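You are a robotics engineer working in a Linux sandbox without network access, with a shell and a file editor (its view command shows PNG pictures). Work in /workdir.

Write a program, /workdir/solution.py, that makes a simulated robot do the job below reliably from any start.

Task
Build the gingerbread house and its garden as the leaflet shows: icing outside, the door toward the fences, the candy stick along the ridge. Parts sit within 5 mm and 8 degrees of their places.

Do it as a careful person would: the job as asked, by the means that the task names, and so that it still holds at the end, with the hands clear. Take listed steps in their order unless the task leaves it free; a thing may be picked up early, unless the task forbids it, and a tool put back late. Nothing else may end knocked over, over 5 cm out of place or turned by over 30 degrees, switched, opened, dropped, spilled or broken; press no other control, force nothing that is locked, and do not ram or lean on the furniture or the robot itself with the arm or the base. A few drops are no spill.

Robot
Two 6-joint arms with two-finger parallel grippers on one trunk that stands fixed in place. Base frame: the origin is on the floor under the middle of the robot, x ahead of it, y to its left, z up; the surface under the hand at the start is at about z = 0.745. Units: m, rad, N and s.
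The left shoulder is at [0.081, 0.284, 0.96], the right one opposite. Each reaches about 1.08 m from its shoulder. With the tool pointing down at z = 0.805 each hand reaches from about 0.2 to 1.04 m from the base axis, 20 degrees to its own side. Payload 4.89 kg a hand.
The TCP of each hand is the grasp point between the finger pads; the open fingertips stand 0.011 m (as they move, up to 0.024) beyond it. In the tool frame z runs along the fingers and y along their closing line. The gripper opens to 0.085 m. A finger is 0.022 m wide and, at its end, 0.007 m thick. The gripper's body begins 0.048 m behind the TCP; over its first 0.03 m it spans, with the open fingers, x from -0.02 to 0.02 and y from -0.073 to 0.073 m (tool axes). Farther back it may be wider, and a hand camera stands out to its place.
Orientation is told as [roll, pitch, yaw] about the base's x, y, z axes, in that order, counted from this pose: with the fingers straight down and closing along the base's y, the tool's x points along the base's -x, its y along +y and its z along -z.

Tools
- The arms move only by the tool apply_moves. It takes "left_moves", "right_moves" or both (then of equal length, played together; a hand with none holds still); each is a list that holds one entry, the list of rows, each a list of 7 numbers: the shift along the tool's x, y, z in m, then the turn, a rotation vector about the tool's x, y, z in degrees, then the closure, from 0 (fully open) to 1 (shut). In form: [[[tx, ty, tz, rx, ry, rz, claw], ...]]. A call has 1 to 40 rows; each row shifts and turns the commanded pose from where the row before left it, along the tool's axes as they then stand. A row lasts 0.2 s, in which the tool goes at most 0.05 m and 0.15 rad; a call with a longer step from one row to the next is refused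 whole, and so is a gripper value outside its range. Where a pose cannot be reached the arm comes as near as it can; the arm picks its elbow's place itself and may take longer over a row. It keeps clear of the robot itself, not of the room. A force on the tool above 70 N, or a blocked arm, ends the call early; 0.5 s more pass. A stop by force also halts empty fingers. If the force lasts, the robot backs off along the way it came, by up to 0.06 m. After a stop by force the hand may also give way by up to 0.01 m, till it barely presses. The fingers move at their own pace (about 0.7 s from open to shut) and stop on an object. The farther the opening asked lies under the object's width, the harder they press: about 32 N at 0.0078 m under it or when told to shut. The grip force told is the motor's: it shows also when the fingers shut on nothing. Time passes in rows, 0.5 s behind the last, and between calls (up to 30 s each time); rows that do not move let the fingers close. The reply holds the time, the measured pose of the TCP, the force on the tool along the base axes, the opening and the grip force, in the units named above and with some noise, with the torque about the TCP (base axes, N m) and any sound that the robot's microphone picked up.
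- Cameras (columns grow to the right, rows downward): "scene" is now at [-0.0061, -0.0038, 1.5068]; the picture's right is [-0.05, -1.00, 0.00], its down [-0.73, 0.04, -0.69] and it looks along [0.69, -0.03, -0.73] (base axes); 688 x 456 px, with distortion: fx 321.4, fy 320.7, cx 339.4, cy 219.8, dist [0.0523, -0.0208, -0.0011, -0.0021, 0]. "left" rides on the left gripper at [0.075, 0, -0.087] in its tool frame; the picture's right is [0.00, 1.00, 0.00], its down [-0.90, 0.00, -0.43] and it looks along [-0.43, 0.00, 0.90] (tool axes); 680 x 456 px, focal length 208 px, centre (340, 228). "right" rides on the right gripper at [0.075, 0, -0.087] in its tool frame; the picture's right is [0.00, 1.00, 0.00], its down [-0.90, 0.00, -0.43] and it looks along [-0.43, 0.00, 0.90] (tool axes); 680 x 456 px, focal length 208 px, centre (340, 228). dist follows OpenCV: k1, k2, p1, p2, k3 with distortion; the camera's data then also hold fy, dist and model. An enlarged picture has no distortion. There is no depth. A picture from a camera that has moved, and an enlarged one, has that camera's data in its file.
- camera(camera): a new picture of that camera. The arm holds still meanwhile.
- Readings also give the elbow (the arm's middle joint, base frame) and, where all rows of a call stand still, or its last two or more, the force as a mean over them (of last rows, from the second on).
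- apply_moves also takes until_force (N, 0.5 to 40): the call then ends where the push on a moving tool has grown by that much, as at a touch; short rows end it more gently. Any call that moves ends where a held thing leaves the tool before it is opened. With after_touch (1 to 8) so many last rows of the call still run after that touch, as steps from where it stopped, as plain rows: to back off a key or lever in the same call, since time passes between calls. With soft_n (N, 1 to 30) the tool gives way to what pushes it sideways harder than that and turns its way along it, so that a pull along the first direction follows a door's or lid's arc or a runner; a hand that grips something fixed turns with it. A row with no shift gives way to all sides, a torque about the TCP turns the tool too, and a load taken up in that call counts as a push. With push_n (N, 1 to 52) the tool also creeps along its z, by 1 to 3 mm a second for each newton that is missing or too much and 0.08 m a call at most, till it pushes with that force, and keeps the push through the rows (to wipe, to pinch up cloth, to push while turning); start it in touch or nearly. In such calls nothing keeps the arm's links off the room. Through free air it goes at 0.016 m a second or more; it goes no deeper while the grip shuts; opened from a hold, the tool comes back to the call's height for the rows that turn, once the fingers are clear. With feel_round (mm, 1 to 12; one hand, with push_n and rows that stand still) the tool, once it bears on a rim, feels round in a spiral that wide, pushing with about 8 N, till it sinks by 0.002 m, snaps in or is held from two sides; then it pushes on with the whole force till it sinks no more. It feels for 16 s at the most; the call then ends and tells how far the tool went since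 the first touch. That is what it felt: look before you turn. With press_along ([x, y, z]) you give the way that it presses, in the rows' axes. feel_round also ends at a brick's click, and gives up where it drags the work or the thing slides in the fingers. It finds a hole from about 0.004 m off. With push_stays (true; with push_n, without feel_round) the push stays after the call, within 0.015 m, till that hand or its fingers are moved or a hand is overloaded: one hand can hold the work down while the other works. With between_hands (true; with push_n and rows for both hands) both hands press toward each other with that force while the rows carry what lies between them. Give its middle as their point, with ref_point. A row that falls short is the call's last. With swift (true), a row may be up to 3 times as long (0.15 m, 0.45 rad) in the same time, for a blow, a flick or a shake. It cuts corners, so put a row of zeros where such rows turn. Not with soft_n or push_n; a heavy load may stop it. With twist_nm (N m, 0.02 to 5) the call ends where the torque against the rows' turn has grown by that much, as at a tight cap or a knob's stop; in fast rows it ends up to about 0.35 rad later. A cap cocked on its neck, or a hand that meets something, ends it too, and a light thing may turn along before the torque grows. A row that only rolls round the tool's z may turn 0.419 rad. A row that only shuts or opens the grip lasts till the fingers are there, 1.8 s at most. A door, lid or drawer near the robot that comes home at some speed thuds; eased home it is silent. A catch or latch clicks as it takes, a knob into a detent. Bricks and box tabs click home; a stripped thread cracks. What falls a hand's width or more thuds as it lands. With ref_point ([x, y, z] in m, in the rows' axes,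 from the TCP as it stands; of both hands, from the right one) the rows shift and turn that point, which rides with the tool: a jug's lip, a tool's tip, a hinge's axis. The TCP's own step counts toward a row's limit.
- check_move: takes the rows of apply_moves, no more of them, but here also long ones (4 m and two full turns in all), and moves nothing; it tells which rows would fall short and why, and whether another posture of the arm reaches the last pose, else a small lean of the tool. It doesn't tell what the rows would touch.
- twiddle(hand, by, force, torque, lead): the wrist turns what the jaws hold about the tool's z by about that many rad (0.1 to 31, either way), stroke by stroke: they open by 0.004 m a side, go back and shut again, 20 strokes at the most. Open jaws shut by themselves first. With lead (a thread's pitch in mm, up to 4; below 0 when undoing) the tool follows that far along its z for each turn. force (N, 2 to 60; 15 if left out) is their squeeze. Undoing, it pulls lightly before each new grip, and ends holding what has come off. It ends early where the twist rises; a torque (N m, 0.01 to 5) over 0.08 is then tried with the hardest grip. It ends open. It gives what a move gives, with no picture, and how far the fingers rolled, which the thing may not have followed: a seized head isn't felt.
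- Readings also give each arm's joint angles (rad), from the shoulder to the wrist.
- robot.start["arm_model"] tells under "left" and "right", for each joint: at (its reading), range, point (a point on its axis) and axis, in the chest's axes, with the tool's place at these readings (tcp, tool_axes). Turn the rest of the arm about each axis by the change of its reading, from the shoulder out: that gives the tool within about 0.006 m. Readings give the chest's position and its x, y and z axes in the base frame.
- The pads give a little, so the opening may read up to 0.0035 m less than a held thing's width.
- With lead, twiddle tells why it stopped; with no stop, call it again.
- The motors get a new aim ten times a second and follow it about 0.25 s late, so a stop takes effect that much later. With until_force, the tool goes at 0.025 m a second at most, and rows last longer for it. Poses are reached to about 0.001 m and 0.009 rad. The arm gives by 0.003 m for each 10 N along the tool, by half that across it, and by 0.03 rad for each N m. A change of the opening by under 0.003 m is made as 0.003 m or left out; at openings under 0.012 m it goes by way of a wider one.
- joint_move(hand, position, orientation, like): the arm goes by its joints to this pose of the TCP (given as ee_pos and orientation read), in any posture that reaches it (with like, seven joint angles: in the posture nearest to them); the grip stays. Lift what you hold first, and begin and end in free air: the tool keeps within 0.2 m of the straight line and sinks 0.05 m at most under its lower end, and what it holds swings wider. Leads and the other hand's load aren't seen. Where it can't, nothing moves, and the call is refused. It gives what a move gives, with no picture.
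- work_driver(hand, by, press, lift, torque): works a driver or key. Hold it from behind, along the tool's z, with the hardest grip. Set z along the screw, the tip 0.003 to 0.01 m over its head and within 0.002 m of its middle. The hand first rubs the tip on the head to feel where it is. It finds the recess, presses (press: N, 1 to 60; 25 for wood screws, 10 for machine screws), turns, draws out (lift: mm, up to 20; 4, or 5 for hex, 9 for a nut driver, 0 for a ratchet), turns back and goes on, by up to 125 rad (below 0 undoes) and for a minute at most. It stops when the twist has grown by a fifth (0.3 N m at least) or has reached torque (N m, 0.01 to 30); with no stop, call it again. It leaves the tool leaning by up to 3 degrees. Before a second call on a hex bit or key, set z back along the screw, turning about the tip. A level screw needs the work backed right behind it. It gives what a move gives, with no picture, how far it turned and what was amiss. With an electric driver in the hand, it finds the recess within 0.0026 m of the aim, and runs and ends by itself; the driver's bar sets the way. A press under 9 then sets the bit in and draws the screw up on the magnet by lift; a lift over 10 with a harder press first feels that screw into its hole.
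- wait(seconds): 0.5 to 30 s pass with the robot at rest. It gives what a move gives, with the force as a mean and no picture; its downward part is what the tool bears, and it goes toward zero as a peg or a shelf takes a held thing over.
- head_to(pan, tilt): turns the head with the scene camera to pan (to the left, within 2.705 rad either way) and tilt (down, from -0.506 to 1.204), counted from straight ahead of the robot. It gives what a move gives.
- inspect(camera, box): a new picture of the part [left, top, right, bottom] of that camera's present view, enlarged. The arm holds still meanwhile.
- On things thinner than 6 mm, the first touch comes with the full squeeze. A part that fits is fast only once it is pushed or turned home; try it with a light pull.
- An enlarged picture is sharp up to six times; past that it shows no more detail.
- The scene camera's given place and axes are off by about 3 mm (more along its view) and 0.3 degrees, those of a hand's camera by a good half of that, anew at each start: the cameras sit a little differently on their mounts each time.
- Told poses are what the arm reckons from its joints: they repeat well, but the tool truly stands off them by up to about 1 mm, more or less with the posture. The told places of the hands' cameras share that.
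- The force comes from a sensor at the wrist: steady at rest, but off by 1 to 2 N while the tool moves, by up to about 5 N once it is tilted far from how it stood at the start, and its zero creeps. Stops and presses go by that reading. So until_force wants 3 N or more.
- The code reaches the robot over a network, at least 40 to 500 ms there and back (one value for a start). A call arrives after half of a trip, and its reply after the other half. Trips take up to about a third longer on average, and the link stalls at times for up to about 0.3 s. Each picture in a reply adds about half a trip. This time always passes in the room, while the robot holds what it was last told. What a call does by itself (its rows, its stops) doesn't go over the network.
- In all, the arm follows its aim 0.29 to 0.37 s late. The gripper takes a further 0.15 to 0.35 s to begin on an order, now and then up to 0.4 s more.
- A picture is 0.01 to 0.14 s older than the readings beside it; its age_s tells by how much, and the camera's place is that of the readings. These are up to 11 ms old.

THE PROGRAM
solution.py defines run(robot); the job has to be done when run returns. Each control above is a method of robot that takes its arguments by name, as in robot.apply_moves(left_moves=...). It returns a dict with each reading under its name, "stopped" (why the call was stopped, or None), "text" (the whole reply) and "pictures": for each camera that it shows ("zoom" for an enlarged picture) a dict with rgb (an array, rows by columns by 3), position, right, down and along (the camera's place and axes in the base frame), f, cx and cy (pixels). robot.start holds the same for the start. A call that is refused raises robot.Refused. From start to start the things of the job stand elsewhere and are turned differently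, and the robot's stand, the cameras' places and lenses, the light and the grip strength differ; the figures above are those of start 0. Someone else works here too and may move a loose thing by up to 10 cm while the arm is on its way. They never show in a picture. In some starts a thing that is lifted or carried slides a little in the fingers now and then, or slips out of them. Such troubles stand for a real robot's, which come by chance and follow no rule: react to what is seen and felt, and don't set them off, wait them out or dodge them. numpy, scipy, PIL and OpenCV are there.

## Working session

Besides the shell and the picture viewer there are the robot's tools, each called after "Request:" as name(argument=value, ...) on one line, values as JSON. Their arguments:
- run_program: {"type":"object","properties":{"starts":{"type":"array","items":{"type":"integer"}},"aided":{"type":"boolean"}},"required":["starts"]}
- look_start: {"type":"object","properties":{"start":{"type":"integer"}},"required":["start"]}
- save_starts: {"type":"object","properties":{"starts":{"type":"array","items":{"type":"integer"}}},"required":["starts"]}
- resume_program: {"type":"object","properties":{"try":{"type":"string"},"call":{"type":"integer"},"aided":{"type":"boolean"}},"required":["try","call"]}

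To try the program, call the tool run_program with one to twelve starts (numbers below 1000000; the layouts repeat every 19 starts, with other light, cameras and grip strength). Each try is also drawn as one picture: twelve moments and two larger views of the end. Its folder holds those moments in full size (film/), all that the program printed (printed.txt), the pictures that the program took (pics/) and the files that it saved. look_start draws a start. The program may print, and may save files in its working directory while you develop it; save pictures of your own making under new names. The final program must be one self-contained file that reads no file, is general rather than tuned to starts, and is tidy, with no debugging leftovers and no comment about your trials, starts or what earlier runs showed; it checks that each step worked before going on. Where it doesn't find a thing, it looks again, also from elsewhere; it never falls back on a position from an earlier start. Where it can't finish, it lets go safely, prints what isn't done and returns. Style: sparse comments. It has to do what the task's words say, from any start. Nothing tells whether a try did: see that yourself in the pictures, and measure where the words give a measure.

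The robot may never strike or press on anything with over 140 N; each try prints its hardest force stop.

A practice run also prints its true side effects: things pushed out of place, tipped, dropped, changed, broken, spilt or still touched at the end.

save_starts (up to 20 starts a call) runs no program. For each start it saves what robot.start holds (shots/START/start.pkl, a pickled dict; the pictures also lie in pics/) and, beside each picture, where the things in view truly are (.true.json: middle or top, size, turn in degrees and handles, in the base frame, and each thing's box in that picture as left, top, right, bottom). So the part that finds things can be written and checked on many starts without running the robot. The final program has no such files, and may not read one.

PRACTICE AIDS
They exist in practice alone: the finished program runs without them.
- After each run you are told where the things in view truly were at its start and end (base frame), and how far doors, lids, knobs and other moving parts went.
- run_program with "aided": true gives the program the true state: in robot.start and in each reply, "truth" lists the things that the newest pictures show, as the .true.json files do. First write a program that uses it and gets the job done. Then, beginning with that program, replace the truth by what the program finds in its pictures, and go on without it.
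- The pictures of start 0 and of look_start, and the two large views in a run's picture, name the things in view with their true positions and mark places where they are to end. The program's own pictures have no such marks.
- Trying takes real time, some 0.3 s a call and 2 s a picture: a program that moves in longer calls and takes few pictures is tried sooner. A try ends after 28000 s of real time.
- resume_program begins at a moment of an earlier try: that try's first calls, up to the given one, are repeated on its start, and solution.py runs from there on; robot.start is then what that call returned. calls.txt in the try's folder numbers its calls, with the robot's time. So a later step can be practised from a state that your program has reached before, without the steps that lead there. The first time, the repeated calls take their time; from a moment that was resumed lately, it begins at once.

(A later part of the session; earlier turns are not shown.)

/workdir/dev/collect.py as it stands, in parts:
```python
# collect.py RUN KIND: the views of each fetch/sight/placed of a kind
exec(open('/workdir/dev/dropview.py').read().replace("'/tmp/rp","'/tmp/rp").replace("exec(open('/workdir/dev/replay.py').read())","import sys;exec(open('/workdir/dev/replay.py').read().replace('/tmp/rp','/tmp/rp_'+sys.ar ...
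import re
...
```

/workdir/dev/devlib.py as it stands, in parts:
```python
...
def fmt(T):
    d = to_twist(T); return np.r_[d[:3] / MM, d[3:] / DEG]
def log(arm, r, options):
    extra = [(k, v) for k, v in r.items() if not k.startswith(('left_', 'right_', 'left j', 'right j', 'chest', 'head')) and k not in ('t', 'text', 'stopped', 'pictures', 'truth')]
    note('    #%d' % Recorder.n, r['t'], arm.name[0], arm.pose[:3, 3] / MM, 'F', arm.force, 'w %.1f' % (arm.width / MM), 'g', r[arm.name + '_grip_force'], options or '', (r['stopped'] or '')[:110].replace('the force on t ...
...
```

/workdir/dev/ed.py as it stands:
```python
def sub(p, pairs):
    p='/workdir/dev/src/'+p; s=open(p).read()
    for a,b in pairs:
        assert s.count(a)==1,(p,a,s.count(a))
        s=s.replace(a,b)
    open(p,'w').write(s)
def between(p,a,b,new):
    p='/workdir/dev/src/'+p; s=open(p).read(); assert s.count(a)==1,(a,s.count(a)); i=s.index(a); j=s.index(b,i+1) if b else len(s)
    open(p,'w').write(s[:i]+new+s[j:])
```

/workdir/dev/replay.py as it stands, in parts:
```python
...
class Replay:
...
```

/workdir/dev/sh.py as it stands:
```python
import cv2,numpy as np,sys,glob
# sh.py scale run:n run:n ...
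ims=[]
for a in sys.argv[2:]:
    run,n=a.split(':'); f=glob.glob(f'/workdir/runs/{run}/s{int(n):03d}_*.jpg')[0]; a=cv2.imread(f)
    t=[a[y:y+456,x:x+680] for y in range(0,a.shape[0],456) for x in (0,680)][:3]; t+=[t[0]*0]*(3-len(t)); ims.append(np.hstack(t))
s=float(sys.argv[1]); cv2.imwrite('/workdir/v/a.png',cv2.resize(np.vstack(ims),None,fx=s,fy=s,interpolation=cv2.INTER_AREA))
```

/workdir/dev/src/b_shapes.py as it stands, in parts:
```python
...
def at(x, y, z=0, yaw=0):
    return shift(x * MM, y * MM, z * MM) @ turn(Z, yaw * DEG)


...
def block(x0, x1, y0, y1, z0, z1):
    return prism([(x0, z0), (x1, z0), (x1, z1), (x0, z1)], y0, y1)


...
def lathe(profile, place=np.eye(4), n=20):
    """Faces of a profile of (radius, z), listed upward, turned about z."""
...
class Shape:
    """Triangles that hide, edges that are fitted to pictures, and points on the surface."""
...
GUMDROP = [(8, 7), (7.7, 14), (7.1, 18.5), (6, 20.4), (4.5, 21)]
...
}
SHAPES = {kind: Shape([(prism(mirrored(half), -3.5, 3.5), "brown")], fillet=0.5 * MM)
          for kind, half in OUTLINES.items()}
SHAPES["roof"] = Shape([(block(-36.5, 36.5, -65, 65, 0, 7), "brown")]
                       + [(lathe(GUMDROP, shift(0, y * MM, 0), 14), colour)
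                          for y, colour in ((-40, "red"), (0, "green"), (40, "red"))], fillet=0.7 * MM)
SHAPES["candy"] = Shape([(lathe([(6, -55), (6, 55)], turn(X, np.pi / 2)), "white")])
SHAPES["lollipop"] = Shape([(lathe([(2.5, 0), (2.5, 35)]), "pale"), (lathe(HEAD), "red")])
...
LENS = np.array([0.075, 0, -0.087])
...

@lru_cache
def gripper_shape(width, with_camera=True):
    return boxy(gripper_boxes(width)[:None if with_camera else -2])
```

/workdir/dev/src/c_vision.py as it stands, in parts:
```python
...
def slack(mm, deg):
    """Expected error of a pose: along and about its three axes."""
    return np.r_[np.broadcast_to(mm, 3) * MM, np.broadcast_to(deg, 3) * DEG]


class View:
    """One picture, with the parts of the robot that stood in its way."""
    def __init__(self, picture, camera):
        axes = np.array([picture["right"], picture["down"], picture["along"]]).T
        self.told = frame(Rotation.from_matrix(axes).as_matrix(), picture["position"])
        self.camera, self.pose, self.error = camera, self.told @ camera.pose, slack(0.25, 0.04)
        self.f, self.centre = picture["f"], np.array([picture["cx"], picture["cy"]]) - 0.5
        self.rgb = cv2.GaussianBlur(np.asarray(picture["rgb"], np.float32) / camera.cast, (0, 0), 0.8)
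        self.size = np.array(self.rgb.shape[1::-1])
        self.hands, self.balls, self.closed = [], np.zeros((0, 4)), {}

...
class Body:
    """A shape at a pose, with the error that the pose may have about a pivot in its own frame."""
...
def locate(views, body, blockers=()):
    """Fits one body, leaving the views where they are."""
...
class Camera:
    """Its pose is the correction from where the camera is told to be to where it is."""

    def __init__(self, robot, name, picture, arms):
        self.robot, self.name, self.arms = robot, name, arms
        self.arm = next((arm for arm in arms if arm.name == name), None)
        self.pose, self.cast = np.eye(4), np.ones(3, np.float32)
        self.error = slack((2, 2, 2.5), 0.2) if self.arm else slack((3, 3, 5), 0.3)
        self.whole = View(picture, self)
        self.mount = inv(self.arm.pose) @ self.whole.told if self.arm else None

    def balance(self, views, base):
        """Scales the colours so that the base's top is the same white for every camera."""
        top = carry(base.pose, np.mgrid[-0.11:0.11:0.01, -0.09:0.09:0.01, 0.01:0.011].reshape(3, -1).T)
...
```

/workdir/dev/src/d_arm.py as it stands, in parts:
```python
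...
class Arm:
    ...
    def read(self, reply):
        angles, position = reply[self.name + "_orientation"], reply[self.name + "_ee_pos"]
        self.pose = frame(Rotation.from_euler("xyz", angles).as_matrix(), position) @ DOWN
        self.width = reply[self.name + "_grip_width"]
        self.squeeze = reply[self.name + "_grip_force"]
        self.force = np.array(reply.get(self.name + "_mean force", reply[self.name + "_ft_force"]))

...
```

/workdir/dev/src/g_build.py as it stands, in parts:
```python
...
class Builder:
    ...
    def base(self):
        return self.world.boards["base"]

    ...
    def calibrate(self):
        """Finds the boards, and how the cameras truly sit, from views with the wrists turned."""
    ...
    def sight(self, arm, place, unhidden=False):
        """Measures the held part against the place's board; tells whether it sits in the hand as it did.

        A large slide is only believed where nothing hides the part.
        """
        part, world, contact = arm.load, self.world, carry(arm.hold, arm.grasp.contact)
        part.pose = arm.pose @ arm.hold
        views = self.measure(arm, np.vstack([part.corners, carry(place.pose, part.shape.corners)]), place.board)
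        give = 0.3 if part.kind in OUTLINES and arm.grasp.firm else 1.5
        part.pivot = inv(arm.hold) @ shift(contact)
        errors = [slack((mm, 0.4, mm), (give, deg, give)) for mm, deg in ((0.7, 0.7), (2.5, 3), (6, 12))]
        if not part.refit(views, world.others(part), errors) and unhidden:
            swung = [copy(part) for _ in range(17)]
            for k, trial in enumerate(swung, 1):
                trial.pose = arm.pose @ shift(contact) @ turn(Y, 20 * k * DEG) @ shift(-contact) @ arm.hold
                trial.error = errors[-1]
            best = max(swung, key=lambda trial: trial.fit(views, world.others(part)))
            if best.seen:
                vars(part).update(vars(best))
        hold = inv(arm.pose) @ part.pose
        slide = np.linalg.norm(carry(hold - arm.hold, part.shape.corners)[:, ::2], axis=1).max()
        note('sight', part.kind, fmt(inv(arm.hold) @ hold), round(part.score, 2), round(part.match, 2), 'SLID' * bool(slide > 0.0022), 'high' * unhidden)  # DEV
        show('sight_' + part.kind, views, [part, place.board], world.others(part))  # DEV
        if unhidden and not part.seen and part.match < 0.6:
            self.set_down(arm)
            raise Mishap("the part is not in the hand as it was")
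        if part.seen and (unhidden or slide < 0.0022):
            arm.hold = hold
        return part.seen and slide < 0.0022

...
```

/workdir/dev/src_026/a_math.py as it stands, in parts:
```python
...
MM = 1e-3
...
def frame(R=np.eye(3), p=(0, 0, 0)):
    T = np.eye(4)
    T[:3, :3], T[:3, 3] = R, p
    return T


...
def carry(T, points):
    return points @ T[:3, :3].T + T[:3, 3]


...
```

```bash
cd /workdir; python3 - <<'E'
exec(open('/workdir/dev/ed.py').read())
sub('c_vision.py',[
('''picture["position"])
        self.camera, self.pose''','''picture["position"] - camera.offset)
        self.camera, self.pose'''),
('''    """Its pose is the correction from where the camera is told to be to where it is."""
''','''    """Its pose is the correction from where the camera is told to be to where it is.

    A hand's camera is told with an offset from its hand that stays the same in the base frame.
    """
'''),
('''        self.whole = View(picture, self)
''','''        self.offset = picture["position"] - carry(self.arm.pose, LENS) if self.arm else np.zeros(3)
        self.whole = View(picture, self)
''')])
E
cat dev/ed.py; cat > dev/t46.py <<'E'
import sys
exec(open('/workdir/dev/replay.py').read().replace('/tmp/rp','/tmp/rp_'+sys.argv[1]))
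CAP=1e9
for run in sys.argv[2:]:
    r=Replay(run); b=Builder(r)
    if sys.argv[1]=='old':
        for c in b.cameras.values(): c.offset=np.zeros(3)
    vs=[]; _refine=refine
    def spy(views,*a,**k):
        if len(views)==9: vs[:]=views
        return _refine(views,*a,**k)
    refine=spy; b.calibrate(); refine=_refine
    res=np.array([fmt(inv(v.told@v.camera.pose)@v.pose) for v in vs[3:]])
    # where each hand's views put the base
    out=[]
    for k in (3,6):
        own=[copy(v) for v in vs[k:k+3]]
        for v in own: v.pose=v.told@v.camera.pose
        out.append([fmt(locate([v],Body(b.base.shape,b.base.pose,slack((2,2,1),(0.1,0.1,0.3)))).pose)[:3] for v in own])
    out=np.array(out)
    print(sys.argv[1],run,'l-r',out[0].mean(0)-out[1].mean(0),'scatter',out.std(1).mean().round(2),[fmt(c.pose)[:3] for c in b.cameras.values()],flush=True)
E
R="029_start111 029_start112 029_start113 029_start114 029_start115 029_start116 029_start117 029_start118"
export OMP_NUM_THREADS=1; (timeout 500 python3 dev/t46.py old $R > /tmp/o.txt 2>&1 &  timeout 500 python3 dev/t46.py new $R > /tmp/n.txt 2>&1; wait); cat /tmp/o.txt /tmp/n.txt
```

```text
def sub(p, pairs):
    p='/workdir/dev/src/'+p; s=open(p).read()
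    for a,b in pairs:
        assert s.count(a)==1,(p,a,s.count(a))
        s=s.replace(a,b)
    open(p,'w').write(s)
def between(p,a,b,new):
    p='/workdir/dev/src/'+p; s=open(p).read(); assert s.count(a)==1,(a,s.count(a)); i=s.index(a); j=s.index(b,i+1) if b else len(s)
    open(p,'w').write(s[:i]+new+s[j:])
old 029_start111 l-r [-0.94  0.04  0.  ] scatter 0.11 [array([0.56, 0.4 , 0.2 ]), array([ 0.22, -0.04, -0.39])]
old 029_start112 l-r [ 0.73  0.08 -0.02] scatter 0.08 [array([ 0.21,  0.03, -1.78]), array([ 0.28, -0.88,  3.66])]
old 029_start113 l-r [-0.59 -0.75  0.01] scatter 0.11 [array([ 0.6 ,  0.23, -1.07]), array([-1.28,  0.75,  1.17])]
old 029_start114 l-r [ 0.64 -0.09  0.02] scatter 0.08 [array([-0.57,  0.21, -0.45]), array([ 0.75, -0.68, -1.54])]
old 029_start115 l-r [-1.05 -0.65  0.  ] scatter 0.09 [array([ 0.1 ,  0.46, -0.98]), array([-1.82,  0.6 ,  2.54])]
old 029_start116 l-r [ 0.09 -0.05 -0.02] scatter 0.06 [array([-0.45,  0.54,  0.17]), array([-0.05, -1.1 ,  2.53])]
old 029_start117 l-r [0.41 0.63 0.08] scatter 0.1 [array([ 1.38, -1.16,  0.96]), array([ 0.37,  0.11, -4.44])]
old 029_start118 l-r [0.28 0.33 0.  ] scatter 0.09 [array([-0.47, -0.88,  1.96]), array([0.34, 0.87, 2.41])]
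new 029_start111 l-r [-0.5  -0.59  0.01] scatter 0.11 [array([ 0.47,  0.84, -0.38]), array([ 0.34,  0.66, -1.87])]
new 029_start112 l-r [ 0.07  0.26 -0.01] scatter 0.08 [array([ 0.22,  0.15, -2.26]), array([ 0.25, -0.16,  2.24])]
new 029_start113 l-r [-1.46 -1.05  0.02] scatter 0.13 [array([ 0.51,  0.16, -1.1 ]), array([-1.25,  1.42,  0.1 ])]
new 029_start114 l-r [ 0.04 -0.13  0.03] scatter 0.07 [array([-0.6 ,  0.31, -0.72]), array([ 0.75, -0.19, -2.37])]
new 029_start115 l-r [-0.52 -1.37  0.  ] scatter 0.1 [array([ 0.02,  0.82, -1.37]), array([-1.67,  1.19,  1.25])]
new 029_start116 l-r [ 0.55  0.45 -0.01] scatter 0.07 [array([-0.35,  0.82, -0.46]), array([-0.14, -0.54,  1.05])]
new 029_start117 l-r [0.34 0.12 0.07] scatter 0.1 [array([ 1.32, -0.84,  0.39]), array([ 0.42,  0.61, -5.42])]
new 029_start118 l-r [ 0.94 -0.42  0.  ] scatter 0.09 [array([-0.53, -0.57,  1.77]), array([0.49, 1.49, 1.05])]
```

```bash
cd /workdir; python3 - <<'E'
exec(open('/workdir/dev/ed.py').read())
between('b_shapes.py','SHAPES["roof"] = Shape(','SHAPES["candy"]','''SHAPES["roof"] = roof_shape(1.0, 1.0)
''')
sub('b_shapes.py',[('''SHAPES = {kind: Shape(''','''

@lru_cache
def roof_shape(across, along):
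    """A roof with its gumdrops, scaled: it shows narrower while the fingers squeeze a gumdrop."""
    pieces = [(block(-36.2, 36.2, -65, 65, 0, 7), "brown")]
    pieces += [(lathe(GUMDROP, at(0, y), 14), colour) for y, colour in ((-40, "red"), (0, "green"), (40, "red"))]
    return Shape([([face * (across, along, 1) for face in faces], colour) for faces, colour in pieces], fillet=0.7 * MM)


SHAPES = {kind: Shape(''')])
sub('g_build.py',[('''        errors = [slack((mm, 0.4, mm), (give''','''        if part.kind == "roof" and arm.grasp.firm:
            part.shape = roof_shape(*(1 - (0.02 + 0.0035 * arm.squeeze) * arm.hold[1, :2] ** 2).round(2))
        errors = [slack((mm, 0.4, mm), (give'''),
('''        if unhidden and not part.seen and part.match < 0.6:''','''        part.shape = SHAPES[part.kind]
        if unhidden and not part.seen and part.match < 0.6:''')])
E
grep -n -E "sight roof|rethink|TROUBLE|PLAN roof|placed roof" runs/029_start116/log.txt | cut -c1-200; grep -n -B3 -A60 "PLAN lollipop" runs/029_start114/log.txt | grep -v -E "board|try" | cut -c1-190 | head -150
```

```text
326:PLAN roof right 1.6 [0. 0. 32.97 127.28 127.28 0. ] 0.028 0.023 to FINAL [26.87 36.5 74.13 68.88 0. 166.3 ] lean [0, 45]
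343:sight roof [-1.98 0.46 0.69 0.1 1.26 0.12] 0.59 0.65  
349:sight roof [-0.07 -0.27 0.32 -0.02 -0.12 -0.21] 0.57 0.66  
358:placed roof [-0.4 0.37 -0.05 0.26 -0.23 0.21] 0.67 0.87
359:PLAN roof right 4.1 [-3.12 0. 34.99 0. 165. 0. ] 0.028 0.023 to FINAL [-26.87 36.5 74.13 -68.88 0. 166.3 ] lean [15, 30]
376:sight roof [0.97 0.82 -1.99 2.15 -2.47 1.34] 0.45 0.81 SLID 
382:sight roof [-0.81 0.03 5.99 0.35 179.9 -0.1 ] 0.54 0.78 SLID high
383:TROUBLE there is no free way for the arm
432:  rethink roof 0.6 0.96 -> 0.79 0.85 [-0.09 -0.3 7.52 0.14 178.69 1.46]
435:TROUBLE no part was found that can be moved on
471:PLAN roof right 3.9 [3.12 0. 34.99 -0. -165. -0. ] 0.028 0.023 to FINAL [-26.87 36.5 74.13 0. -45. -0. ] lean [6, 30]
488:sight roof [1.32 -0.47 -0.51 -1.4 0.29 -0.27] 0.41 0.78 SLID 
494:sight roof [1.54 -0.73 -0.81 -1.63 0.24 -0.74] 0.45 0.8 SLID high
500:sight roof [-1.14 -0.52 0.03 -0.72 0.22 -0.35] 0.35 0.71  
509:placed roof [0.21 0.98 -0.35 0.35 -0.09 0.21] 0.59 0.94
807:TROUBLE no part was found that can be moved on
845:TROUBLE no part was found that can be moved on
882:TROUBLE no part was found that can be moved on
579-placed man [0.26 -0.1 -0.15 0.01 0.06 0.24] 0.78 0.86
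580:PLAN lollipop right 11.2 [-22.24 3.42 40.52 92.68 -7.08 145.48] 0.034 0.028 to rest [70. -110.72 23.18 -81.05 80.67 60.79] lean [19, 12]
581-    #379 668.5 l [493.1 439.5 1102.4] F [0.1 -1.3 -0.1] w 10.9 g 0.1   
582-    #380 673.3 r [571. 157.7 915.8] F [0.2 -0.7 0.2] w 33.6 g 0.0   
584-fetch lollipop [583.7 116.05 767. -78.07 70.83 69.64] 0.87 0.87 174
585-    #384 680.8 r [571.9 158.2 814. ] F [0.3 0.1 0.8] w 33.6 g 0.0 {'until_force': 6}  
587-fetch lollipop [583.06 116.15 766.49 -77.59 70.6 69.74] 0.82 0.89 153
588-    #388 684.2 r [574.7 157.4 791.5] F [0.45 -0.4 0.59] w 33.6 g 0.1 {'until_force': 5}  
589-    #389 686.6 r [575.5 158.4 784.7] F [-0.07 -0.34 1.11] w 33.6 g 0.1 {'until_force': 4}  
590-    #390 688.0 r [575.8 158.4 786.2] F [0.36 -0.39 2.78] w 19.5 g 12.9   
591-hold [-0.7 -0.32 1.52 0.33 0.36 0.17]
592-    #391 689.8 r [575.6 158.4 800.1] F [0. -0.3 -0.6] w 19.5 g 12.8   
593-    #392 698.8 r [636. 205. 818.6] F [-0.1 -0.5 0.4] w 19.5 g 12.8   
598-sight lollipop [1.56 1.02 -1.1 1.05 -1.04 0.02] 0.78 0.85  
599-    #396 702.3 r [638.1 203.6 800.3] F [0.2 -0.4 0.6] w 19.5 g 12.7 {'until_force': 6}  
604-sight lollipop [0.54 0.27 0.28 0.09 -0.52 -0.07] 0.78 0.83  
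605-    #400 704.6 r [638.5 203.5 801.3] F [0.4 0. 0.5] w 19.5 g 12.5 {'until_force': 5}  
606-    #401 706.4 r [637.2 203.6 792.8] F [0.42 -0.22 0.82] w 19.5 g 12.0 {'until_force': 4}  
607-    #402 709.0 r [638.2 203. 787.5] F [0.77 -0.12 1.59] w 19.5 g 12.1 {'until_force': 3}  
608-laid [-0.74 -0.48 0.13 -0.29 -0.04 0.11]
609-    #403 710.4 r [637.8 203. 786.3] F [0.45 -0.09 1.23] w 28.0 g 0.1   
610-    #404 712.1 r [637.6 208.4 818. ] F [0. -0.2 -0.3] w 28.0 g 0.1   
614-placed lollipop [7.42 -0.95 -0.93 -0.9 -9.36 0.01] 0.89 0.83
615-    #408 721.9 r [490.5 -440.3 1100.9] F [-0.3 0.1 0.5] w 28.0 g 0.1   
616-    #410 726.0 l [656.4 253.6 889.3] F [0.3 0.1 0. ] w 10.9 g 0.1   
617-    #412 732.9 l [639.4 141.1 890.2] F [0.4 -0.4 0.1] w 10.9 g 0.0   
618-study lollipop [617.08 200.89 764.15] [0.99 -0.05 -0.11] 0.88 0.82 281 [0.59 0.11 0.14 0.18 1.46 0. ]
619:PLAN lollipop left 5.7 [-18.06 -0.04 53.57 -0.13 125. 0.07] 0.034 0.03 to FINAL [-105. -50. -2. 0. 0. 135.] lean [41, 55]
620-    #414 740.2 l [643.6 200. 911.3] F [-0.4 -0.8 -3. ] w 33.9 g 0.2   
622-fetch lollipop [588.23 202.98 766.82 2.8 95.91 -2.77] 0.89 0.84 174
623-    #418 746.5 l [643.5 199.5 809.6] F [-0.9 -0.8 -2.1] w 33.9 g 0.0 {'until_force': 6}  
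625-fetch lollipop [588.25 202.51 766.83 2.76 96.02 -2.72] 0.87 0.82 174
626-    #422 750.1 l [643.6 199.5 786.4] F [-0.47 -0.47 -2.78] w 33.9 g 0.1 {'until_force': 5}  
627-    #423 752.5 l [643. 199.5 779.3] F [-0.51 -0.76 -2.8 ] w 33.9 g 0.0 {'until_force': 4}  
628-    #424 753.9 l [643.1 199.5 779.4] F [-0.46 -0.75 -2.68] w 19.5 g 12.1   
629-hold [-0.35 -0.28 0.04 -0.13 0.08 0.07]
630-    #425 755.5 l [643. 199.4 795.4] F [-0.7 -0.4 -3.2] w 19.5 g 12.6   
631-    #426 760.8 l [700.5 48.7 843.5] F [1.4 0.6 2.3] w 19.5 g 12.5   
636-sight lollipop [0.65 1.5 0.57 1.45 0.49 0.09] 0.82 0.84  
637-    #430 764.2 l [700.5 48.7 819.8] F [1. 0.9 2.2] w 19.5 g 12.6 {'until_force': 6}  
642-sight lollipop [0.1 0.19 0.14 0.07 0.03 -0. ] 0.83 0.82  
643-    #434 767.1 l [700.6 47.6 817. ] F [1.34 0.61 2.02] w 19.5 g 12.5 {'until_force': 4}  
644-over (0, 0) [-0.14 -0.21 14.76 0.34 -0.19 -0.14]
645-    #435 769.8 l [700.4 47.7 810.7] F [1.34 0.68 2.35] w 19.5 g 11.8 {'until_force': 3}  
646-    #436 772.4 l [701. 47.4 802.9] F [1.78 0.8 5.11] w 19.5 g 12.3 {'until_force': 5}  
647-down [0.15 -0.54 0.7 0.34 -0.31 -0.02]
648-    #437 773.8 l [701.1 47.3 801.5] F [1.64 0.54 3.29] w 30.1 g 0.0   
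649-    #438 775.8 l [700.1 48.6 844.8] F [1.8 0.4 1.8] w 30.1 g 0.0   
653-placed lollipop [0.08 -0.38 0.23 -0.11 0.04 0.03] 0.83 0.83
654:PLAN lollipop left 14.8 [-21.32 3.75 41.87 -81.5 47.3 -128.63] 0.032 0.03 to rest [42.34 -23. 23.18 50.98 96.31 -37.42] lean [24, 16]
655-    #442 795.0 l [705.2 237.1 913.1] F [0.5 -0.6 1.2] w 32.8 g 0.0   
657-fetch lollipop [693.13 195.59 763.7 -54.25 80.81 52.87] 0.91 0.81 141
658-    #446 801.7 l [705.3 237.2 810.6] F [1.2 -0.1 0.8] w 32.8 g 0.0 {'until_force': 6}  
660-fetch lollipop [692.78 195.53 763.67 -54.3 81.04 52.7 ] 0.9 0.81 116
661-    #450 805.3 l [705.1 237.5 789.7] F [1.15 -0.3 0.98] w 32.8 g 0.0 {'until_force': 5}  
662-    #451 807.7 l [705.3 236.1 782.9] F [1.03 -0.1 0.97] w 32.8 g 0.0 {'until_force': 4}  
663-    #452 809.1 l [705.3 236.1 782.9] F [1.08 -0.02 0.98] w 23.2 g 14.4   
664-hold [0.29 -0.5 0.09 -0.38 -0.17 -0.04]
665-    #453 810.9 l [705.2 236.1 799.4] F [0.8 0.1 0.1] w 23.2 g 13.8   
666-    #454 817.0 l [643.5 197.4 815.3] F [0.8 0. -0.7] w 23.2 g 13.4   
671-sight lollipop [-0.03 -0. -0.97 -0.54 -0.04 0.03] 0.65 0.77  
672-    #458 820.3 l [642. 198.4 797.4] F [0.4 -0.2 -0.3] w 23.2 g 13.4 {'until_force': 6}  
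677-sight lollipop [-2.19 0.34 -0.51 0.02 3.11 2.58] 0.77 0.8 SLID 
678-    #462 823.8 l [642.7 197.5 919.5] F [0.8 -0.4 -1.4] w 23.2 g 13.9   
683-sight lollipop [1.22 0.75 -0.76 0.27 -0.93 -0.72] 0.72 0.83  high
684-    #466 831.2 l [642.1 197.8 797.9] F [0.6 0. -0.1] w 23.2 g 13.8 {'until_force': 6}  
689-sight lollipop [0.06 -0.06 0.1 0.15 0.05 -0.02] 0.73 0.82  
690-    #470 834.4 l [640.9 198.6 790.3] F [0.86 -0.17 -0.51] w 23.2 g 14.1 {'until_force': 4}  
691-    #471 836.6 l [641.4 197.6 784.2] F [0.3 -0.5 0.4] w 23.2 g 13.7 {'until_force': 3} stopped in row 7 (left hand): TOUCH 
692-laid [-0.83 0.74 -0.44 0.3 0.21 0.23]
693-    #472 838.4 l [641.4 197.6 784.2] F [0.25 0.05 -0.09] w 30.4 g 0.0   
694-    #473 840.2 l [639.8 191.5 818.2] F [0.7 -0.4 -0.8] w 30.4 g 0.1   
698-placed lollipop [0.76 -0.51 -3.1 -1.65 -0.27 -0. ] 0.82 0.85
699:PLAN lollipop left 9.9 [-19.55 0.41 53.61 1.31 124.99 -0.68] 0.028 0.03 to FINAL [105. -50. -2. 0. 0. 120.] lean [51, 55]
700-    #477 849.0 l [635. 196.3 911.6] F [1.6 0.5 2.5] w 27.2 g 0.0   
702-fetch lollipop [684.49 225.95 774.16 125.35 34.24 -94.43] 0.72 0.87 100
703-    #481 856.4 l [635.9 196.4 811.4] F [1.2 0.7 2.3] w 27.2 g 0.1 {'until_force': 6}  
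705-fetch lollipop [683.98 225.78 774.43 125.8 34.09 -94.38] 0.72 0.86 100
706-    #485 860.2 l [636.2 195.3 786. ] F [1.13 0.36 2.26] w 27.2 g 0.1 {'until_force': 5}  
707-    #486 862.6 l [635.1 196.5 779.1] F [0.71 0.43 3.1 ] w 27.2 g 0.1 {'until_force': 4}  
708-    #487 864.0 l [635.7 196.4 779.5] F [0.73 0.21 3.12] w 19.5 g 11.6   
709-hold [-1.09 -0.03 0.36 0.07 0.32 0.17]
710-    #488 865.5 l [635.6 196.6 794.5] F [1. 0.2 1.7] w 19.5 g 11.3   
711-    #489 872.9 l [671.7 -155.2 835.1] F [1.2 0. 2.5] w 19.5 g 11.2   
716-sight lollipop [0.53 0.53 1.09 0.34 0.18 0.05] 0.84 0.77  
717-    #493 876.1 l [668.8 -156.4 818.9] F [1.4 0. 2.5] w 19.5 g 12.0 {'until_force': 6}  
722-sight lollipop [0.52 0.28 0.67 0.16 -0.92 -0. ] 0.72 0.81  
723-    #497 878.4 l [669.9 -155.3 820.1] F [1.3 0.1 2. ] w 19.5 g 11.4 {'until_force': 5}  
724-    #498 880.2 l [669.7 -156.2 815.9] F [1.26 0.13 2.3 ] w 19.5 g 11.8 {'until_force': 4}  
725-over (0, 0) [-0.25 -0.5 14.57 0.01 0.07 -0.14]
726-    #499 881.9 l [669.6 -155. 813.4] F [1.3 -0.4 2.9] w 19.5 g 11.7 {'until_force': 3} stopped in row 5 (left hand): TOUCH 
731-sight lollipop [-0.15 0.01 0.22 -0.06 -0. -0.01] 0.77 0.84  
732-    #503 884.5 l [669.7 -155.1 819.2] F [1.3 -0.4 1.9] w 19.5 g 11.1   
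733-    #504 886.0 l [669.6 -156.1 815. ] F [1.07 0.23 1.92] w 19.5 g 11.3 {'until_force': 4}  
734-over (0, 0) [-0.36 -0.54 14. -0.08 0.07 -0.14]
735-    #505 887.7 l [669.6 -155. 813.6] F [1.4 0.3 2.8] w 19.5 g 11.1 {'until_force': 3} stopped in row 5 (left hand): TOUCH 
740-sight lollipop [-0.25 -0.06 -0.04 -0.17 -0. -0.01] 0.72 0.81  
741-    #509 890.2 l [669.5 -155.1 818.6] F [1.2 -0.1 1.6] w 19.5 g 11.7   
742-    #510 891.8 l [671.4 -154.9 815.4] F [1.29 -0.32 1.67] w 19.5 g 11.1 {'until_force': 4}  
743-over (1, 0) [1.56 -0.14 14.38 -0.26 0.07 -0.14]
744-    #511 893.5 l [670.3 -154.9 813.7] F [1.1 -0.3 2.8] w 19.5 g 11.1 {'until_force': 3} stopped in row 5 (left hand): TOUCH 
749-sight lollipop [-0.12 0.02 -0.05 -0.07 -0.01 -0. ] 0.72 0.83  
750-    #515 896.0 l [670.3 -155.1 818.6] F [1.1 -0.1 0.9] w 19.5 g 11.4   
751-    #516 897.6 l [669.1 -156. 816.3] F [1.26 0.07 1.75] w 19.5 g 12.0 {'until_force': 4}  
752-over (-1, 0) [-1.16 -0.29 15.13 -0.31 0.06 -0.15]
753-    #517 899.4 l [669.2 -155.1 813.6] F [1.6 -0.1 2.1] w 19.5 g 10.8 {'until_force': 3} stopped in row 6 (left hand): TOUCH 
758-sight lollipop [-0.04 0.04 0.09 -0.08 -0. -0.01] 0.77 0.83  
759-    #521 902.0 l [669. -155.1 818.5] F [0.9 0.1 1.5] w 19.5 g 11.3   
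--
917-still lollipop 0.87 0.81 71
918-SURVEY missing {} placed 11
919:PLAN lollipop left 5.8 [-20.07 -0.87 54.64 1.83 133.4 0.03] 0.028 0.03 to FINAL [105. -50. -2. 0. 0. 150.] lean [47, 47]
920-    #612 1002.6 l [677.2 -165.2 838.5] F [1.2 0.3 1.6] w 19.5 g 11.4   
925-sight lollipop [0.56 -0.45 0.38 -0.42 -0.21 0.04] 0.78 0.81  
926-    #616 1005.6 l [675.9 -164.2 822. ] F [1.5 0.3 1.4] w 19.5 g 11.4 {'until_force': 6}  
931-sight lollipop [0.42 -0.22 -0.05 -0.26 -0.11 0.05] 0.82 0.79  
932-    #620 1008.5 l [676.2 -163.9 818.7] F [1.25 0.37 1.85] w 19.5 g 11.5 {'until_force': 4}  
933-over (0, 0) [0.66 0.49 14.7 0.01 -0.31 0.09]
934-    #621 1011.0 l [676.1 -164.7 811.8] F [1.43 0.18 1.63] w 19.5 g 11.7 {'until_force': 3}  
935-    #622 1013.7 l [676.1 -164.9 804.5] F [1.34 0.52 3.78] w 19.5 g 11.4 {'until_force': 5}  
936-down [-0.1 0.01 0.54 0.01 -0.43 0.15]
937-    #623 1015.1 l [676. -164.8 803.8] F [1.18 0.28 2.7 ] w 29.6 g 0.1   
938-    #624 1016.8 l [676.7 -165. 843.6] F [1. 0.3 0.9] w 29.6 g 0.0   
942-placed lollipop [-0.21 -0.06 0.04 -0.05 -0.06 0. ] 0.84 0.83
943-PLAN fence left 0.0 [0. 0. 43.25 0. 180. 0. ] 0.024 0.016 to FINAL [-62. -87. -2. 0. 0. 0.] lean [0, 0]
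944-    #628 1025.9 l [576.4 -288.7 911. ] F [0.2 -0.6 -0.6] w 23.7 g 0.2   
948-fetch fence [574.61 -287.3 750.69 0.04 0.11 -90.07] 0.81 0.97 307
949-    #632 1031.5 l [574.6 -287.3 823.3] F [-0.2 -0.8 -0.3] w 23.7 g 0.1 {'until_force': 6}  
953-fetch fence [574.63 -287.54 750.89 0.11 0.05 -90.15] 0.69 0.96 229
954-    #636 1035.0 l [574.1 -287.3 802.2] F [0.52 -0.61 -0.43] w 23.7 g 0.0 {'until_force': 5}  
955-    #637 1037.6 l [575.2 -287.7 793.9] F [0.05 -0.99 -0.15] w 23.7 g 0.1 {'until_force': 4}  
956-    #638 1039.2 l [575.2 -287.7 793.9] F [-0.07 -0.94 -0.12] w 7.7 g 0.2   
957-    #639 1040.4 l [575.2 -287.7 793.9] F [-0.08 -0.97 -0.11] w 11.5 g 0.1   
958-    #640 1041.6 l [575.1 -287.7 793.9] F [-0.13 -0.96 -0.17] w 7.7 g 0.9   
959-    #641 1043.0 l [575.1 -287.7 793.9] F [0.02 -0.97 -0.18] w 11.2 g 0.0   
960-    #642 1044.3 l [574.9 -287.7 793.9] F [-0.26 -0.89 -0.27] w 7.2 g 1.1   
961-    #643 1045.7 l [574.9 -287.7 793.8] F [0.05 -0.96 -0.33] w 11.2 g 0.1   
962-    #644 1046.9 l [574.8 -287.7 793.8] F [0.18 -0.95 -0.35] w 6.7 g 2.1   
963-hold [0.09 -0.2 -0.34 -0.03 -0.07 -0.15]
964-    #645 1048.9 l [574.7 -287.7 810.1] F [0.4 -0.6 -1.3] w 6.7 g 1.4   
965-    #646 1052.9 l [672.6 22.8 826.3] F [0.1 -1.7 -0.6] w 6.7 g 1.0   
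970-sight fence [-0.09 0.75 1. -0.03 -0.08 -0.08] 0.81 0.82  
971-    #650 1056.0 l [672.7 22. 808.9] F [0.3 -0.6 -0.3] w 6.7 g 1.9 {'until_force': 6}  
976-sight fence [-0.32 -0.17 0.37 -0.03 0.14 -0.02] 0.81 0.86  
977-    #654 1058.8 l [673.5 21.9 805.2] F [0.08 -0.91 -0.55] w 6.7 g 2.2 {'until_force': 4}  
978-over (0, 0) [-0.2 0.18 14.31 0.07 0.13 0.19]
979-    #655 1061.2 l [673.3 21.8 798.9] F [-0.08 -0.98 -0.57] w 6.7 g 1.6 {'until_force': 3}  
```

```bash
cd /workdir; sed -n 759,905p runs/029_start114/log.txt | grep -E "over|TOUCH|TROUBLE" | cut -c1-110; ls runs/029_start114 | grep sight_loll | tr '\n' ' '; python3 dev/sh.py 1 029_start114:496 029_start114:502; grep -n -E "PLAN|TROUBLE" runs/029_start118/log.txt | cut -c1-190 | tail -12
```

```text
over (0, 0.8) [0.16 0.18 14.4 -0.41 0.06 -0.15]
    #523 905.3 l [669.4 -154.5 813.6] F [1.3 0.4 2.8] w 19.5 g 11.8 {'until_force': 3} stopped in row 5 (left 
over (0, -0.8) [0.81 -0.83 14.46 0.2 0.15 -0.15]
    #530 912.0 l [670.4 -157.3 813.8] F [1.6 -0.5 2.6] w 19.5 g 11.8 {'until_force': 3} stopped in row 5 (left
over (1.8, 0.4) [1.55 0.18 14.98 0.23 0.14 -0.14]
    #536 918.1 l [672.2 -154.2 813.7] F [1.7 -0.2 2.9] w 19.5 g 11.1 {'until_force': 3} stopped in row 6 (left
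over (-1.8, -0.4) [-2.3 -0.8 14.58 -0.14 0.22 0.13]
    #550 934.6 l [668.4 -156.6 816.8] F [1.1 -0.2 2.6] w 19.5 g 11.2 {'until_force': 3} stopped in row 5 (left
over (1, -0.9) [1.35 -1.02 15.8 -0.22 0.11 0.24]
    #556 940.5 l [670.7 -156.8 816.2] F [0.5 0.2 1.3] w 19.5 g 11.5 {'until_force': 3} stopped in row 6 (left 
over (-1, 0.9) [-1.06 1.39 14.76 -0.32 0.09 -0.21]
    #563 947.3 l [666.9 -156.8 816.5] F [1.1 0.8 2.8] w 19.5 g 11.4 {'until_force': 3} stopped in row 5 (left 
over (1, 1) [1.39 0.37 14.78 -0.27 0.09 -0.21]
    #569 953.1 l [668.6 -155. 816.6] F [1.3 0.1 2.5] w 19.5 g 11.2 {'until_force': 3} stopped in row 5 (left h
over (-1, -1) [-1.42 -1.03 14.75 -0.4 0.09 -0.18]
    #575 959.1 l [667.9 -158.4 816.6] F [1.4 0. 2.2] w 19.5 g 11.1 {'until_force': 3} stopped in row 6 (left h
over (2.6, 0) [2.33 0.18 14.97 -0.08 0.11 -0.22]
    #581 965.0 l [672.1 -155.1 816.7] F [1.2 -0.4 2.6] w 19.5 g 11.7 {'until_force': 3} stopped in row 5 (left
over (-2.6, 0) [-2.57 0.43 14.51 0.02 0.11 -0.19]
    #587 970.9 l [666.8 -158.2 816.7] F [1.5 0.2 2.6] w 19.5 g 10.6 {'until_force': 3} stopped in row 5 (left 
over (0, 1.7) [0.28 1.36 14.66 -0.1 -0.12 -0.11]
    #594 977.8 l [669.1 -154.1 816.6] F [1.2 -0.7 2.5] w 19.5 g 11.7 {'until_force': 3} stopped in row 5 (left
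over (0, -1.7) [0.86 -1.87 14.86 0.36 -0.04 -0.09]
    #600 983.7 l [670.5 -159.1 816.8] F [1.1 -0.1 2.6] w 19.5 g 11.3 {'until_force': 3} stopped in row 5 (left
TROUBLE the part did not go into its slot
s395_sight_lollipop.jpg s399_sight_lollipop.jpg s429_sight_lollipop.jpg s433_sight_lollipop.jpg s457_sight_lollipop.jpg s461_sight_lollipop.jpg s465_sight_lollipop.jpg s469_sight_lollipop.jpg s492_sight_lollipop.jpg s496_sight_lollipop.jpg s502_sight_lollipop.jpg s508_sight_lollipop.jpg s514_sight_lollipop.jpg s520_sight_lollipop.jpg s526_sight_lollipop.jpg s533_sight_lollipop.jpg s539_sight_lollipop.jpg s544_sight_lollipop.jpg s548_sight_lollipop.jpg s553_sight_lollipop.jpg s559_sight_lollipop.jpg s566_sight_lollipop.jpg s572_sight_lollipop.jpg s578_sight_lollipop.jpg s584_sight_lollipop.jpg s590_sight_lollipop.jpg s597_sight_lollipop.jpg s603_sight_lollipop.jpg s615_sight_lollipop.jpg s619_sight_lollipop.jpg 386:PLAN candy right 0.7 [0. 0. 21.3 127.28 -127.28 -0. ] 0.024 0.02 to FINAL [0. 35. 107.5 0. 0. 180. ] lean [0, 0]
423:PLAN tree left 0.0 [0. 0. 70.25 0. 180. 0. ] 0.024 0.016 to FINAL [96. 35. -2. 0. 0. 0.] lean [0, 0]
467:PLAN tree left 0.0 [0. 0. 70.25 0. 180. 0. ] 0.024 0.016 to FINAL [-96. 35. -2. 0. 0. 0.] lean [0, 0]
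524:PLAN man left 3.2 [3.69 0. 68.77 -0. -165. -0. ] 0.024 0.011 to FINAL [42. -50. -2. 0. 0. 0.] lean [15, 15]
569:PLAN lollipop left 11.6 [-22.2 3.62 40.52 92.43 -7.48 145.09] 0.034 0.028 to rest [70. -47.25 15.31 -73.55 73.88 66.52] lean [24, 21]
602:PLAN lollipop left 5.7 [-18.06 0.06 53.57 0.22 125. -0.11] 0.034 0.03 to FINAL [-105. -50. -2. 0. 0. -45.] lean [41, 55]
786:TROUBLE the part did not go into its slot
822:PLAN lollipop left 3.7 [-25.42 -0.7 53.79 0.45 127.63 -1.05] 0.034 0.03 to FINAL [105. -50. -2. 0. 0. 105.] lean [53, 52]
863:PLAN lollipop left 12.4 [-22.2 3.63 40.52 92.42 -7.5 145.07] 0.034 0.028 to rest [70. -110.72 23.18 -80.74 81.13 61.14] lean [23, 12]
902:PLAN lollipop left 5.5 [-18.06 0.1 53.57 0.33 125. -0.17] 0.034 0.03 to FINAL [-105. -50. -2. 0. 0. 135.] lean [41, 55]
938:PLAN fence right 0.0 [0. 0. 43.25 0. 180. 0. ] 0.024 0.016 to FINAL [-62. -87. -2. 0. 0. 0.] lean [0, 0]
983:PLAN fence left 1.0 [10. 0. 43.25 0. 180. 0. ] 0.024 0.016 to FINAL [62. -87. -2. 0. 0. 0.] lean [1, 0]
```

View /workdir/v/a.png

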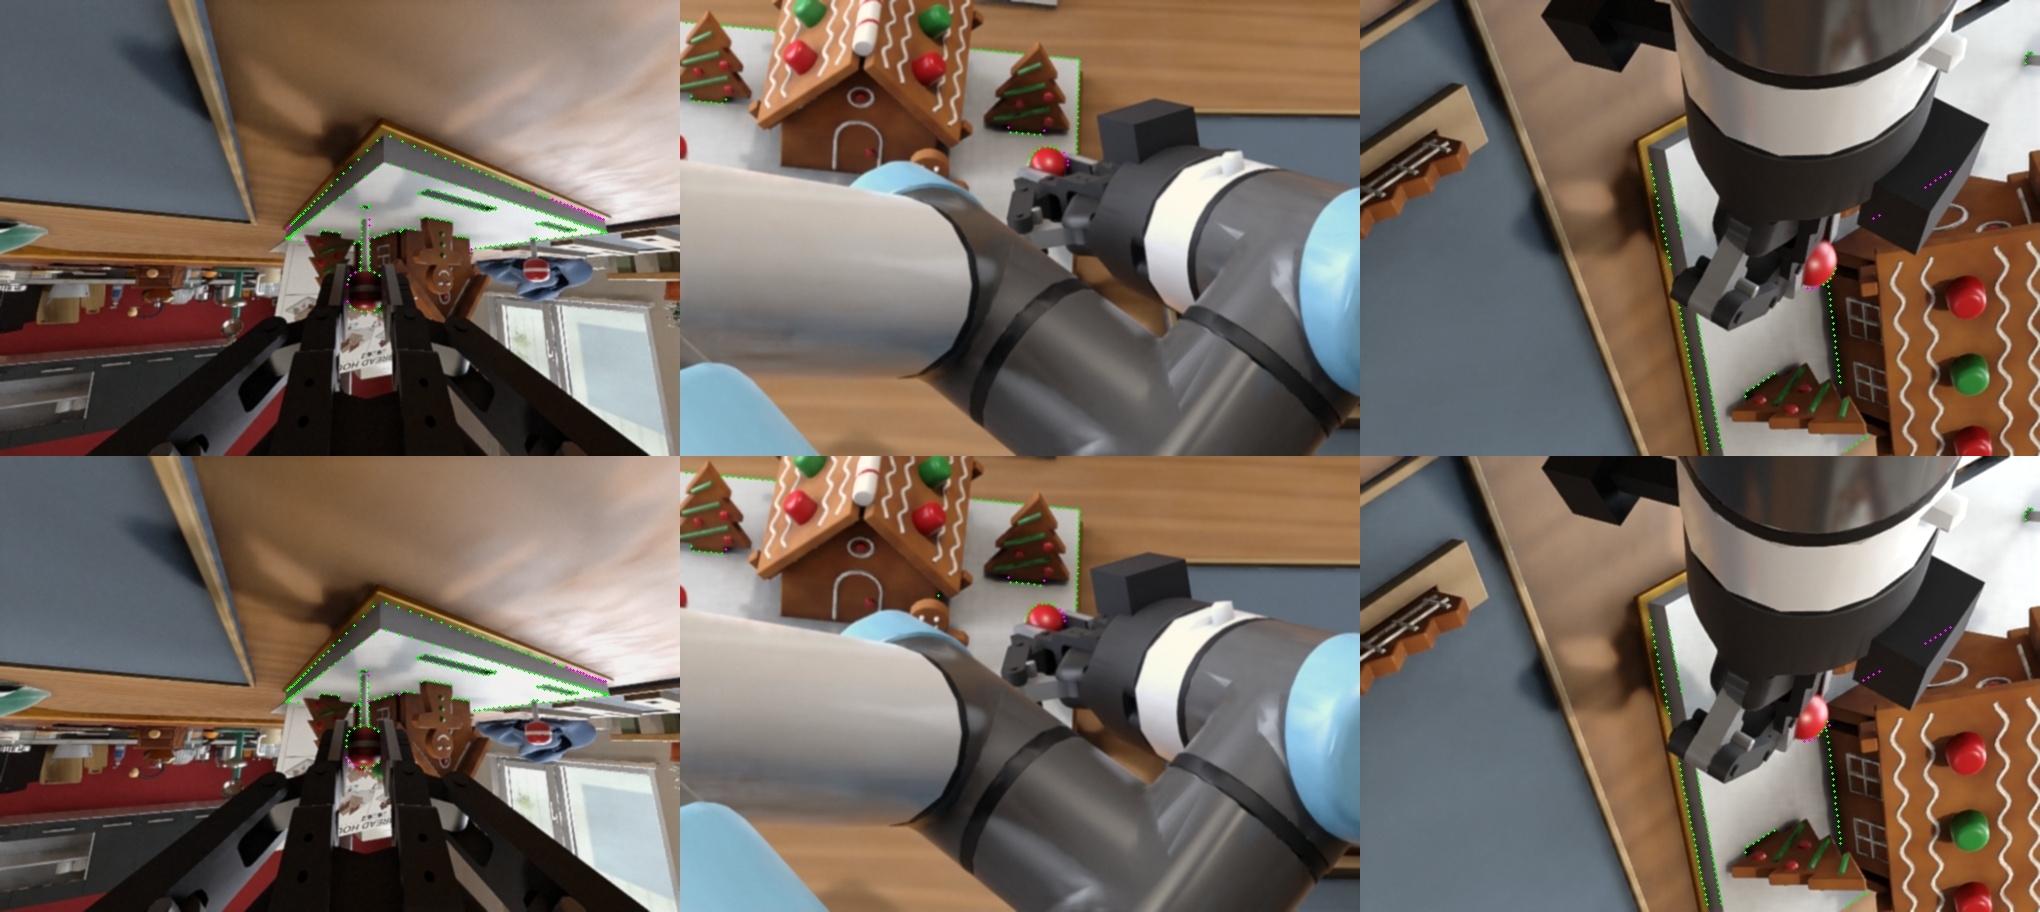

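```bash
cd /workdir; python3 - <<'E'
import glob,re,collections
C=collections.defaultdict(list)
for f in sorted(glob.glob('runs/02[5-9]_*/log.txt')):
    kind=None;n=0
    for l in open(f):
        if l.startswith('PLAN'): kind=l.split()[1]; n=0; lean=l.split('lean')[1].strip()
        if l.startswith('over'): n+=1
        if l.startswith('down'): C[kind].append(n)
        if 'did not go into' in l: C[kind].append(-n)
for k,v in C.items(): print(k,sorted(collections.Counter(v).items()))
E
sed -n 602,640p runs/029_start118/log.txt | grep -v -E "board|try" | cut -c1-150; cat dev/t38.py; ls runs/029_start116 | tail -12
```

```text
gable [(1, 42), (2, 1), (4, 1)]
side [(1, 29), (2, 3), (3, 3)]
tree [(1, 33), (2, 1), (4, 1)]
man [(1, 83)]
lollipop [(-16, 2), (1, 19), (2, 3), (7, 1), (8, 1)]
fence [(1, 15), (2, 1)]
PLAN lollipop left 5.7 [-18.06 0.06 53.57 0.22 125. -0.11] 0.034 0.03 to FINAL [-105. -50. -2. 0. 0. -45.] lean [41, 55]
    #398 794.0 l [663.5 194.1 911.7] F [5.3 1.1 -1.2] w 34.0 g 0.0   
fetch lollipop [608.01 192.52 766.72 -1.25 96.06 1.43] 0.85 0.82 178
    #402 801.5 l [663.6 194.8 808.9] F [5.7 1.3 -1. ] w 33.6 g 0.0 {'until_force': 6}  
fetch lollipop [607.87 193.03 766.36 -1.05 95.81 1.22] 0.86 0.81 188
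    #406 806.2 l [663.5 194.7 786.2] F [5.91 0.41 -0.6 ] w 34.0 g 0.0 {'until_force': 5}  
    #407 808.8 l [662.9 194.7 778.4] F [5.24 0.42 -1.73] w 34.0 g 0.0 {'until_force': 4}  
    #408 810.4 l [662.9 194.7 778.4] F [5.21 0.45 -1.76] w 19.6 g 12.6   
hold [0.27 -0.29 -0.42 -0.21 -0.09 0.27]
    #409 812.4 l [662.9 194.6 795. ] F [5.2 0.6 -2.1] w 19.6 g 12.7   
    #410 819.8 l [623. -170.2 837. ] F [-5.1 2.3 5.8] w 19.6 g 12.5   
sight lollipop [0.17 1.25 0.25 1.36 0. 0.03] 0.54 0.71  
    #414 824.6 l [624.4 -168.7 820. ] F [-3.8 2.1 5. ] w 19.6 g 13.1 {'until_force': 6}  
sight lollipop [10.34 -0.02 1.24 -0.06 -4.48 0.14] 0.76 0.76 SLID 
    #418 829.2 l [625.5 -169.9 940.2] F [-4.8 2.4 5.3] w 19.6 g 12.8   
sight lollipop [6.97 -0.12 1.38 -0.29 -1.64 0.17] 0.64 0.71 SLID high
    #422 837.5 l [620.9 -173.7 818.7] F [-4.9 2.8 6. ] w 19.6 g 13.0 {'until_force': 6}  
sight lollipop [1.39 0.12 -0.14 0.13 -0.41 0.04] 0.8 0.8  
    #426 841.3 l [621. -173.6 817. ] F [-4.62 2.39 5.1 ] w 19.6 g 13.0 {'until_force': 4}  
over (0, 0) [0.77 0. 15.45 0.09 -0.35 0. ]
    #427 843.2 l [619.9 -175.3 814.1] F [-4.6 2.6 5.8] w 19.6 g 13.2 {'until_force': 3} stopped in row 5 (left hand): TOUCH 
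exec(open('/workdir/dev/dropview.py').read())
w=world_of(pickle.load(open(sys.argv[1],'rb'))); P=planner_of(w); g=[p for p in w.parts if p.kind==sys.argv[2] and not p.goal][0]; g.mark=g.mark or 'window'
t=time.time(); print(tell(P.choose()),time.time()-t)
for drop in [None]+[p for p in w.parts if p is not g and np.linalg.norm(p.middle-g.middle)<0.13]:
    if drop: w.parts.remove(drop)
    room=Room(w,g); tk=P.takes(room,g,False); print(drop and (drop.kind,drop.middle),len(tk),[(a.name,round(c,1),round(np.arccos(-(g.pose@gr.tool)[2,2])/DEG)) for a,gr,c in tk][:12], tell(P.onward([g],w.open_goals())))
    if drop: w.parts.append(drop)
w244.pkl
w251.pkl
w282.pkl
w309.pkl
w339.pkl
w378.pkl
w414.pkl
w443.pkl
w473.pkl
w505.pkl
w512.pkl
w518.pkl
```

```bash
cd /workdir; python3 dev/t38.py /workdir/runs/029_start116/w518.pkl lollipop; grep -n -E "PLAN lolli|study lolli|placed lolli|TROUBLE" runs/029_start116/log.txt | cut -c1-200; ls runs/029_start116 | grep study_loll; python3 dev/sh.py 1 029_start116:$(ls runs/029_start116 | grep study_loll | tail -1 | cut -c2-4)
```

```text
None 9.012222290039062e-05
None 0 [] None
('side', array([ 0.77, -0.01,  0.78])) 0 [] None
('tree', array([0.77, 0.04, 0.79])) 0 [] None
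383:TROUBLE there is no free way for the arm
435:TROUBLE no part was found that can be moved on
635:study lollipop [706.59 84.78 755.93] [0.97 0.24 -0.05] 0.91 0.83 278 [0.56 0.11 0.14 0.19 1.85 0. ]
685:PLAN lollipop left 1.5 [0. 0. 62.11 0. 180. 0. ] 0.034 0.03 to FINAL [105. -50. -2. 0. 0. -75.] lean [1, 0]
722:placed lollipop [-0.32 -0.36 0.11 -0.08 -0.03 0.02] 0.9 0.81
807:TROUBLE no part was found that can be moved on
845:TROUBLE no part was found that can be moved on
882:TROUBLE no part was found that can be moved on
s378_study_lollipop.jpg
```

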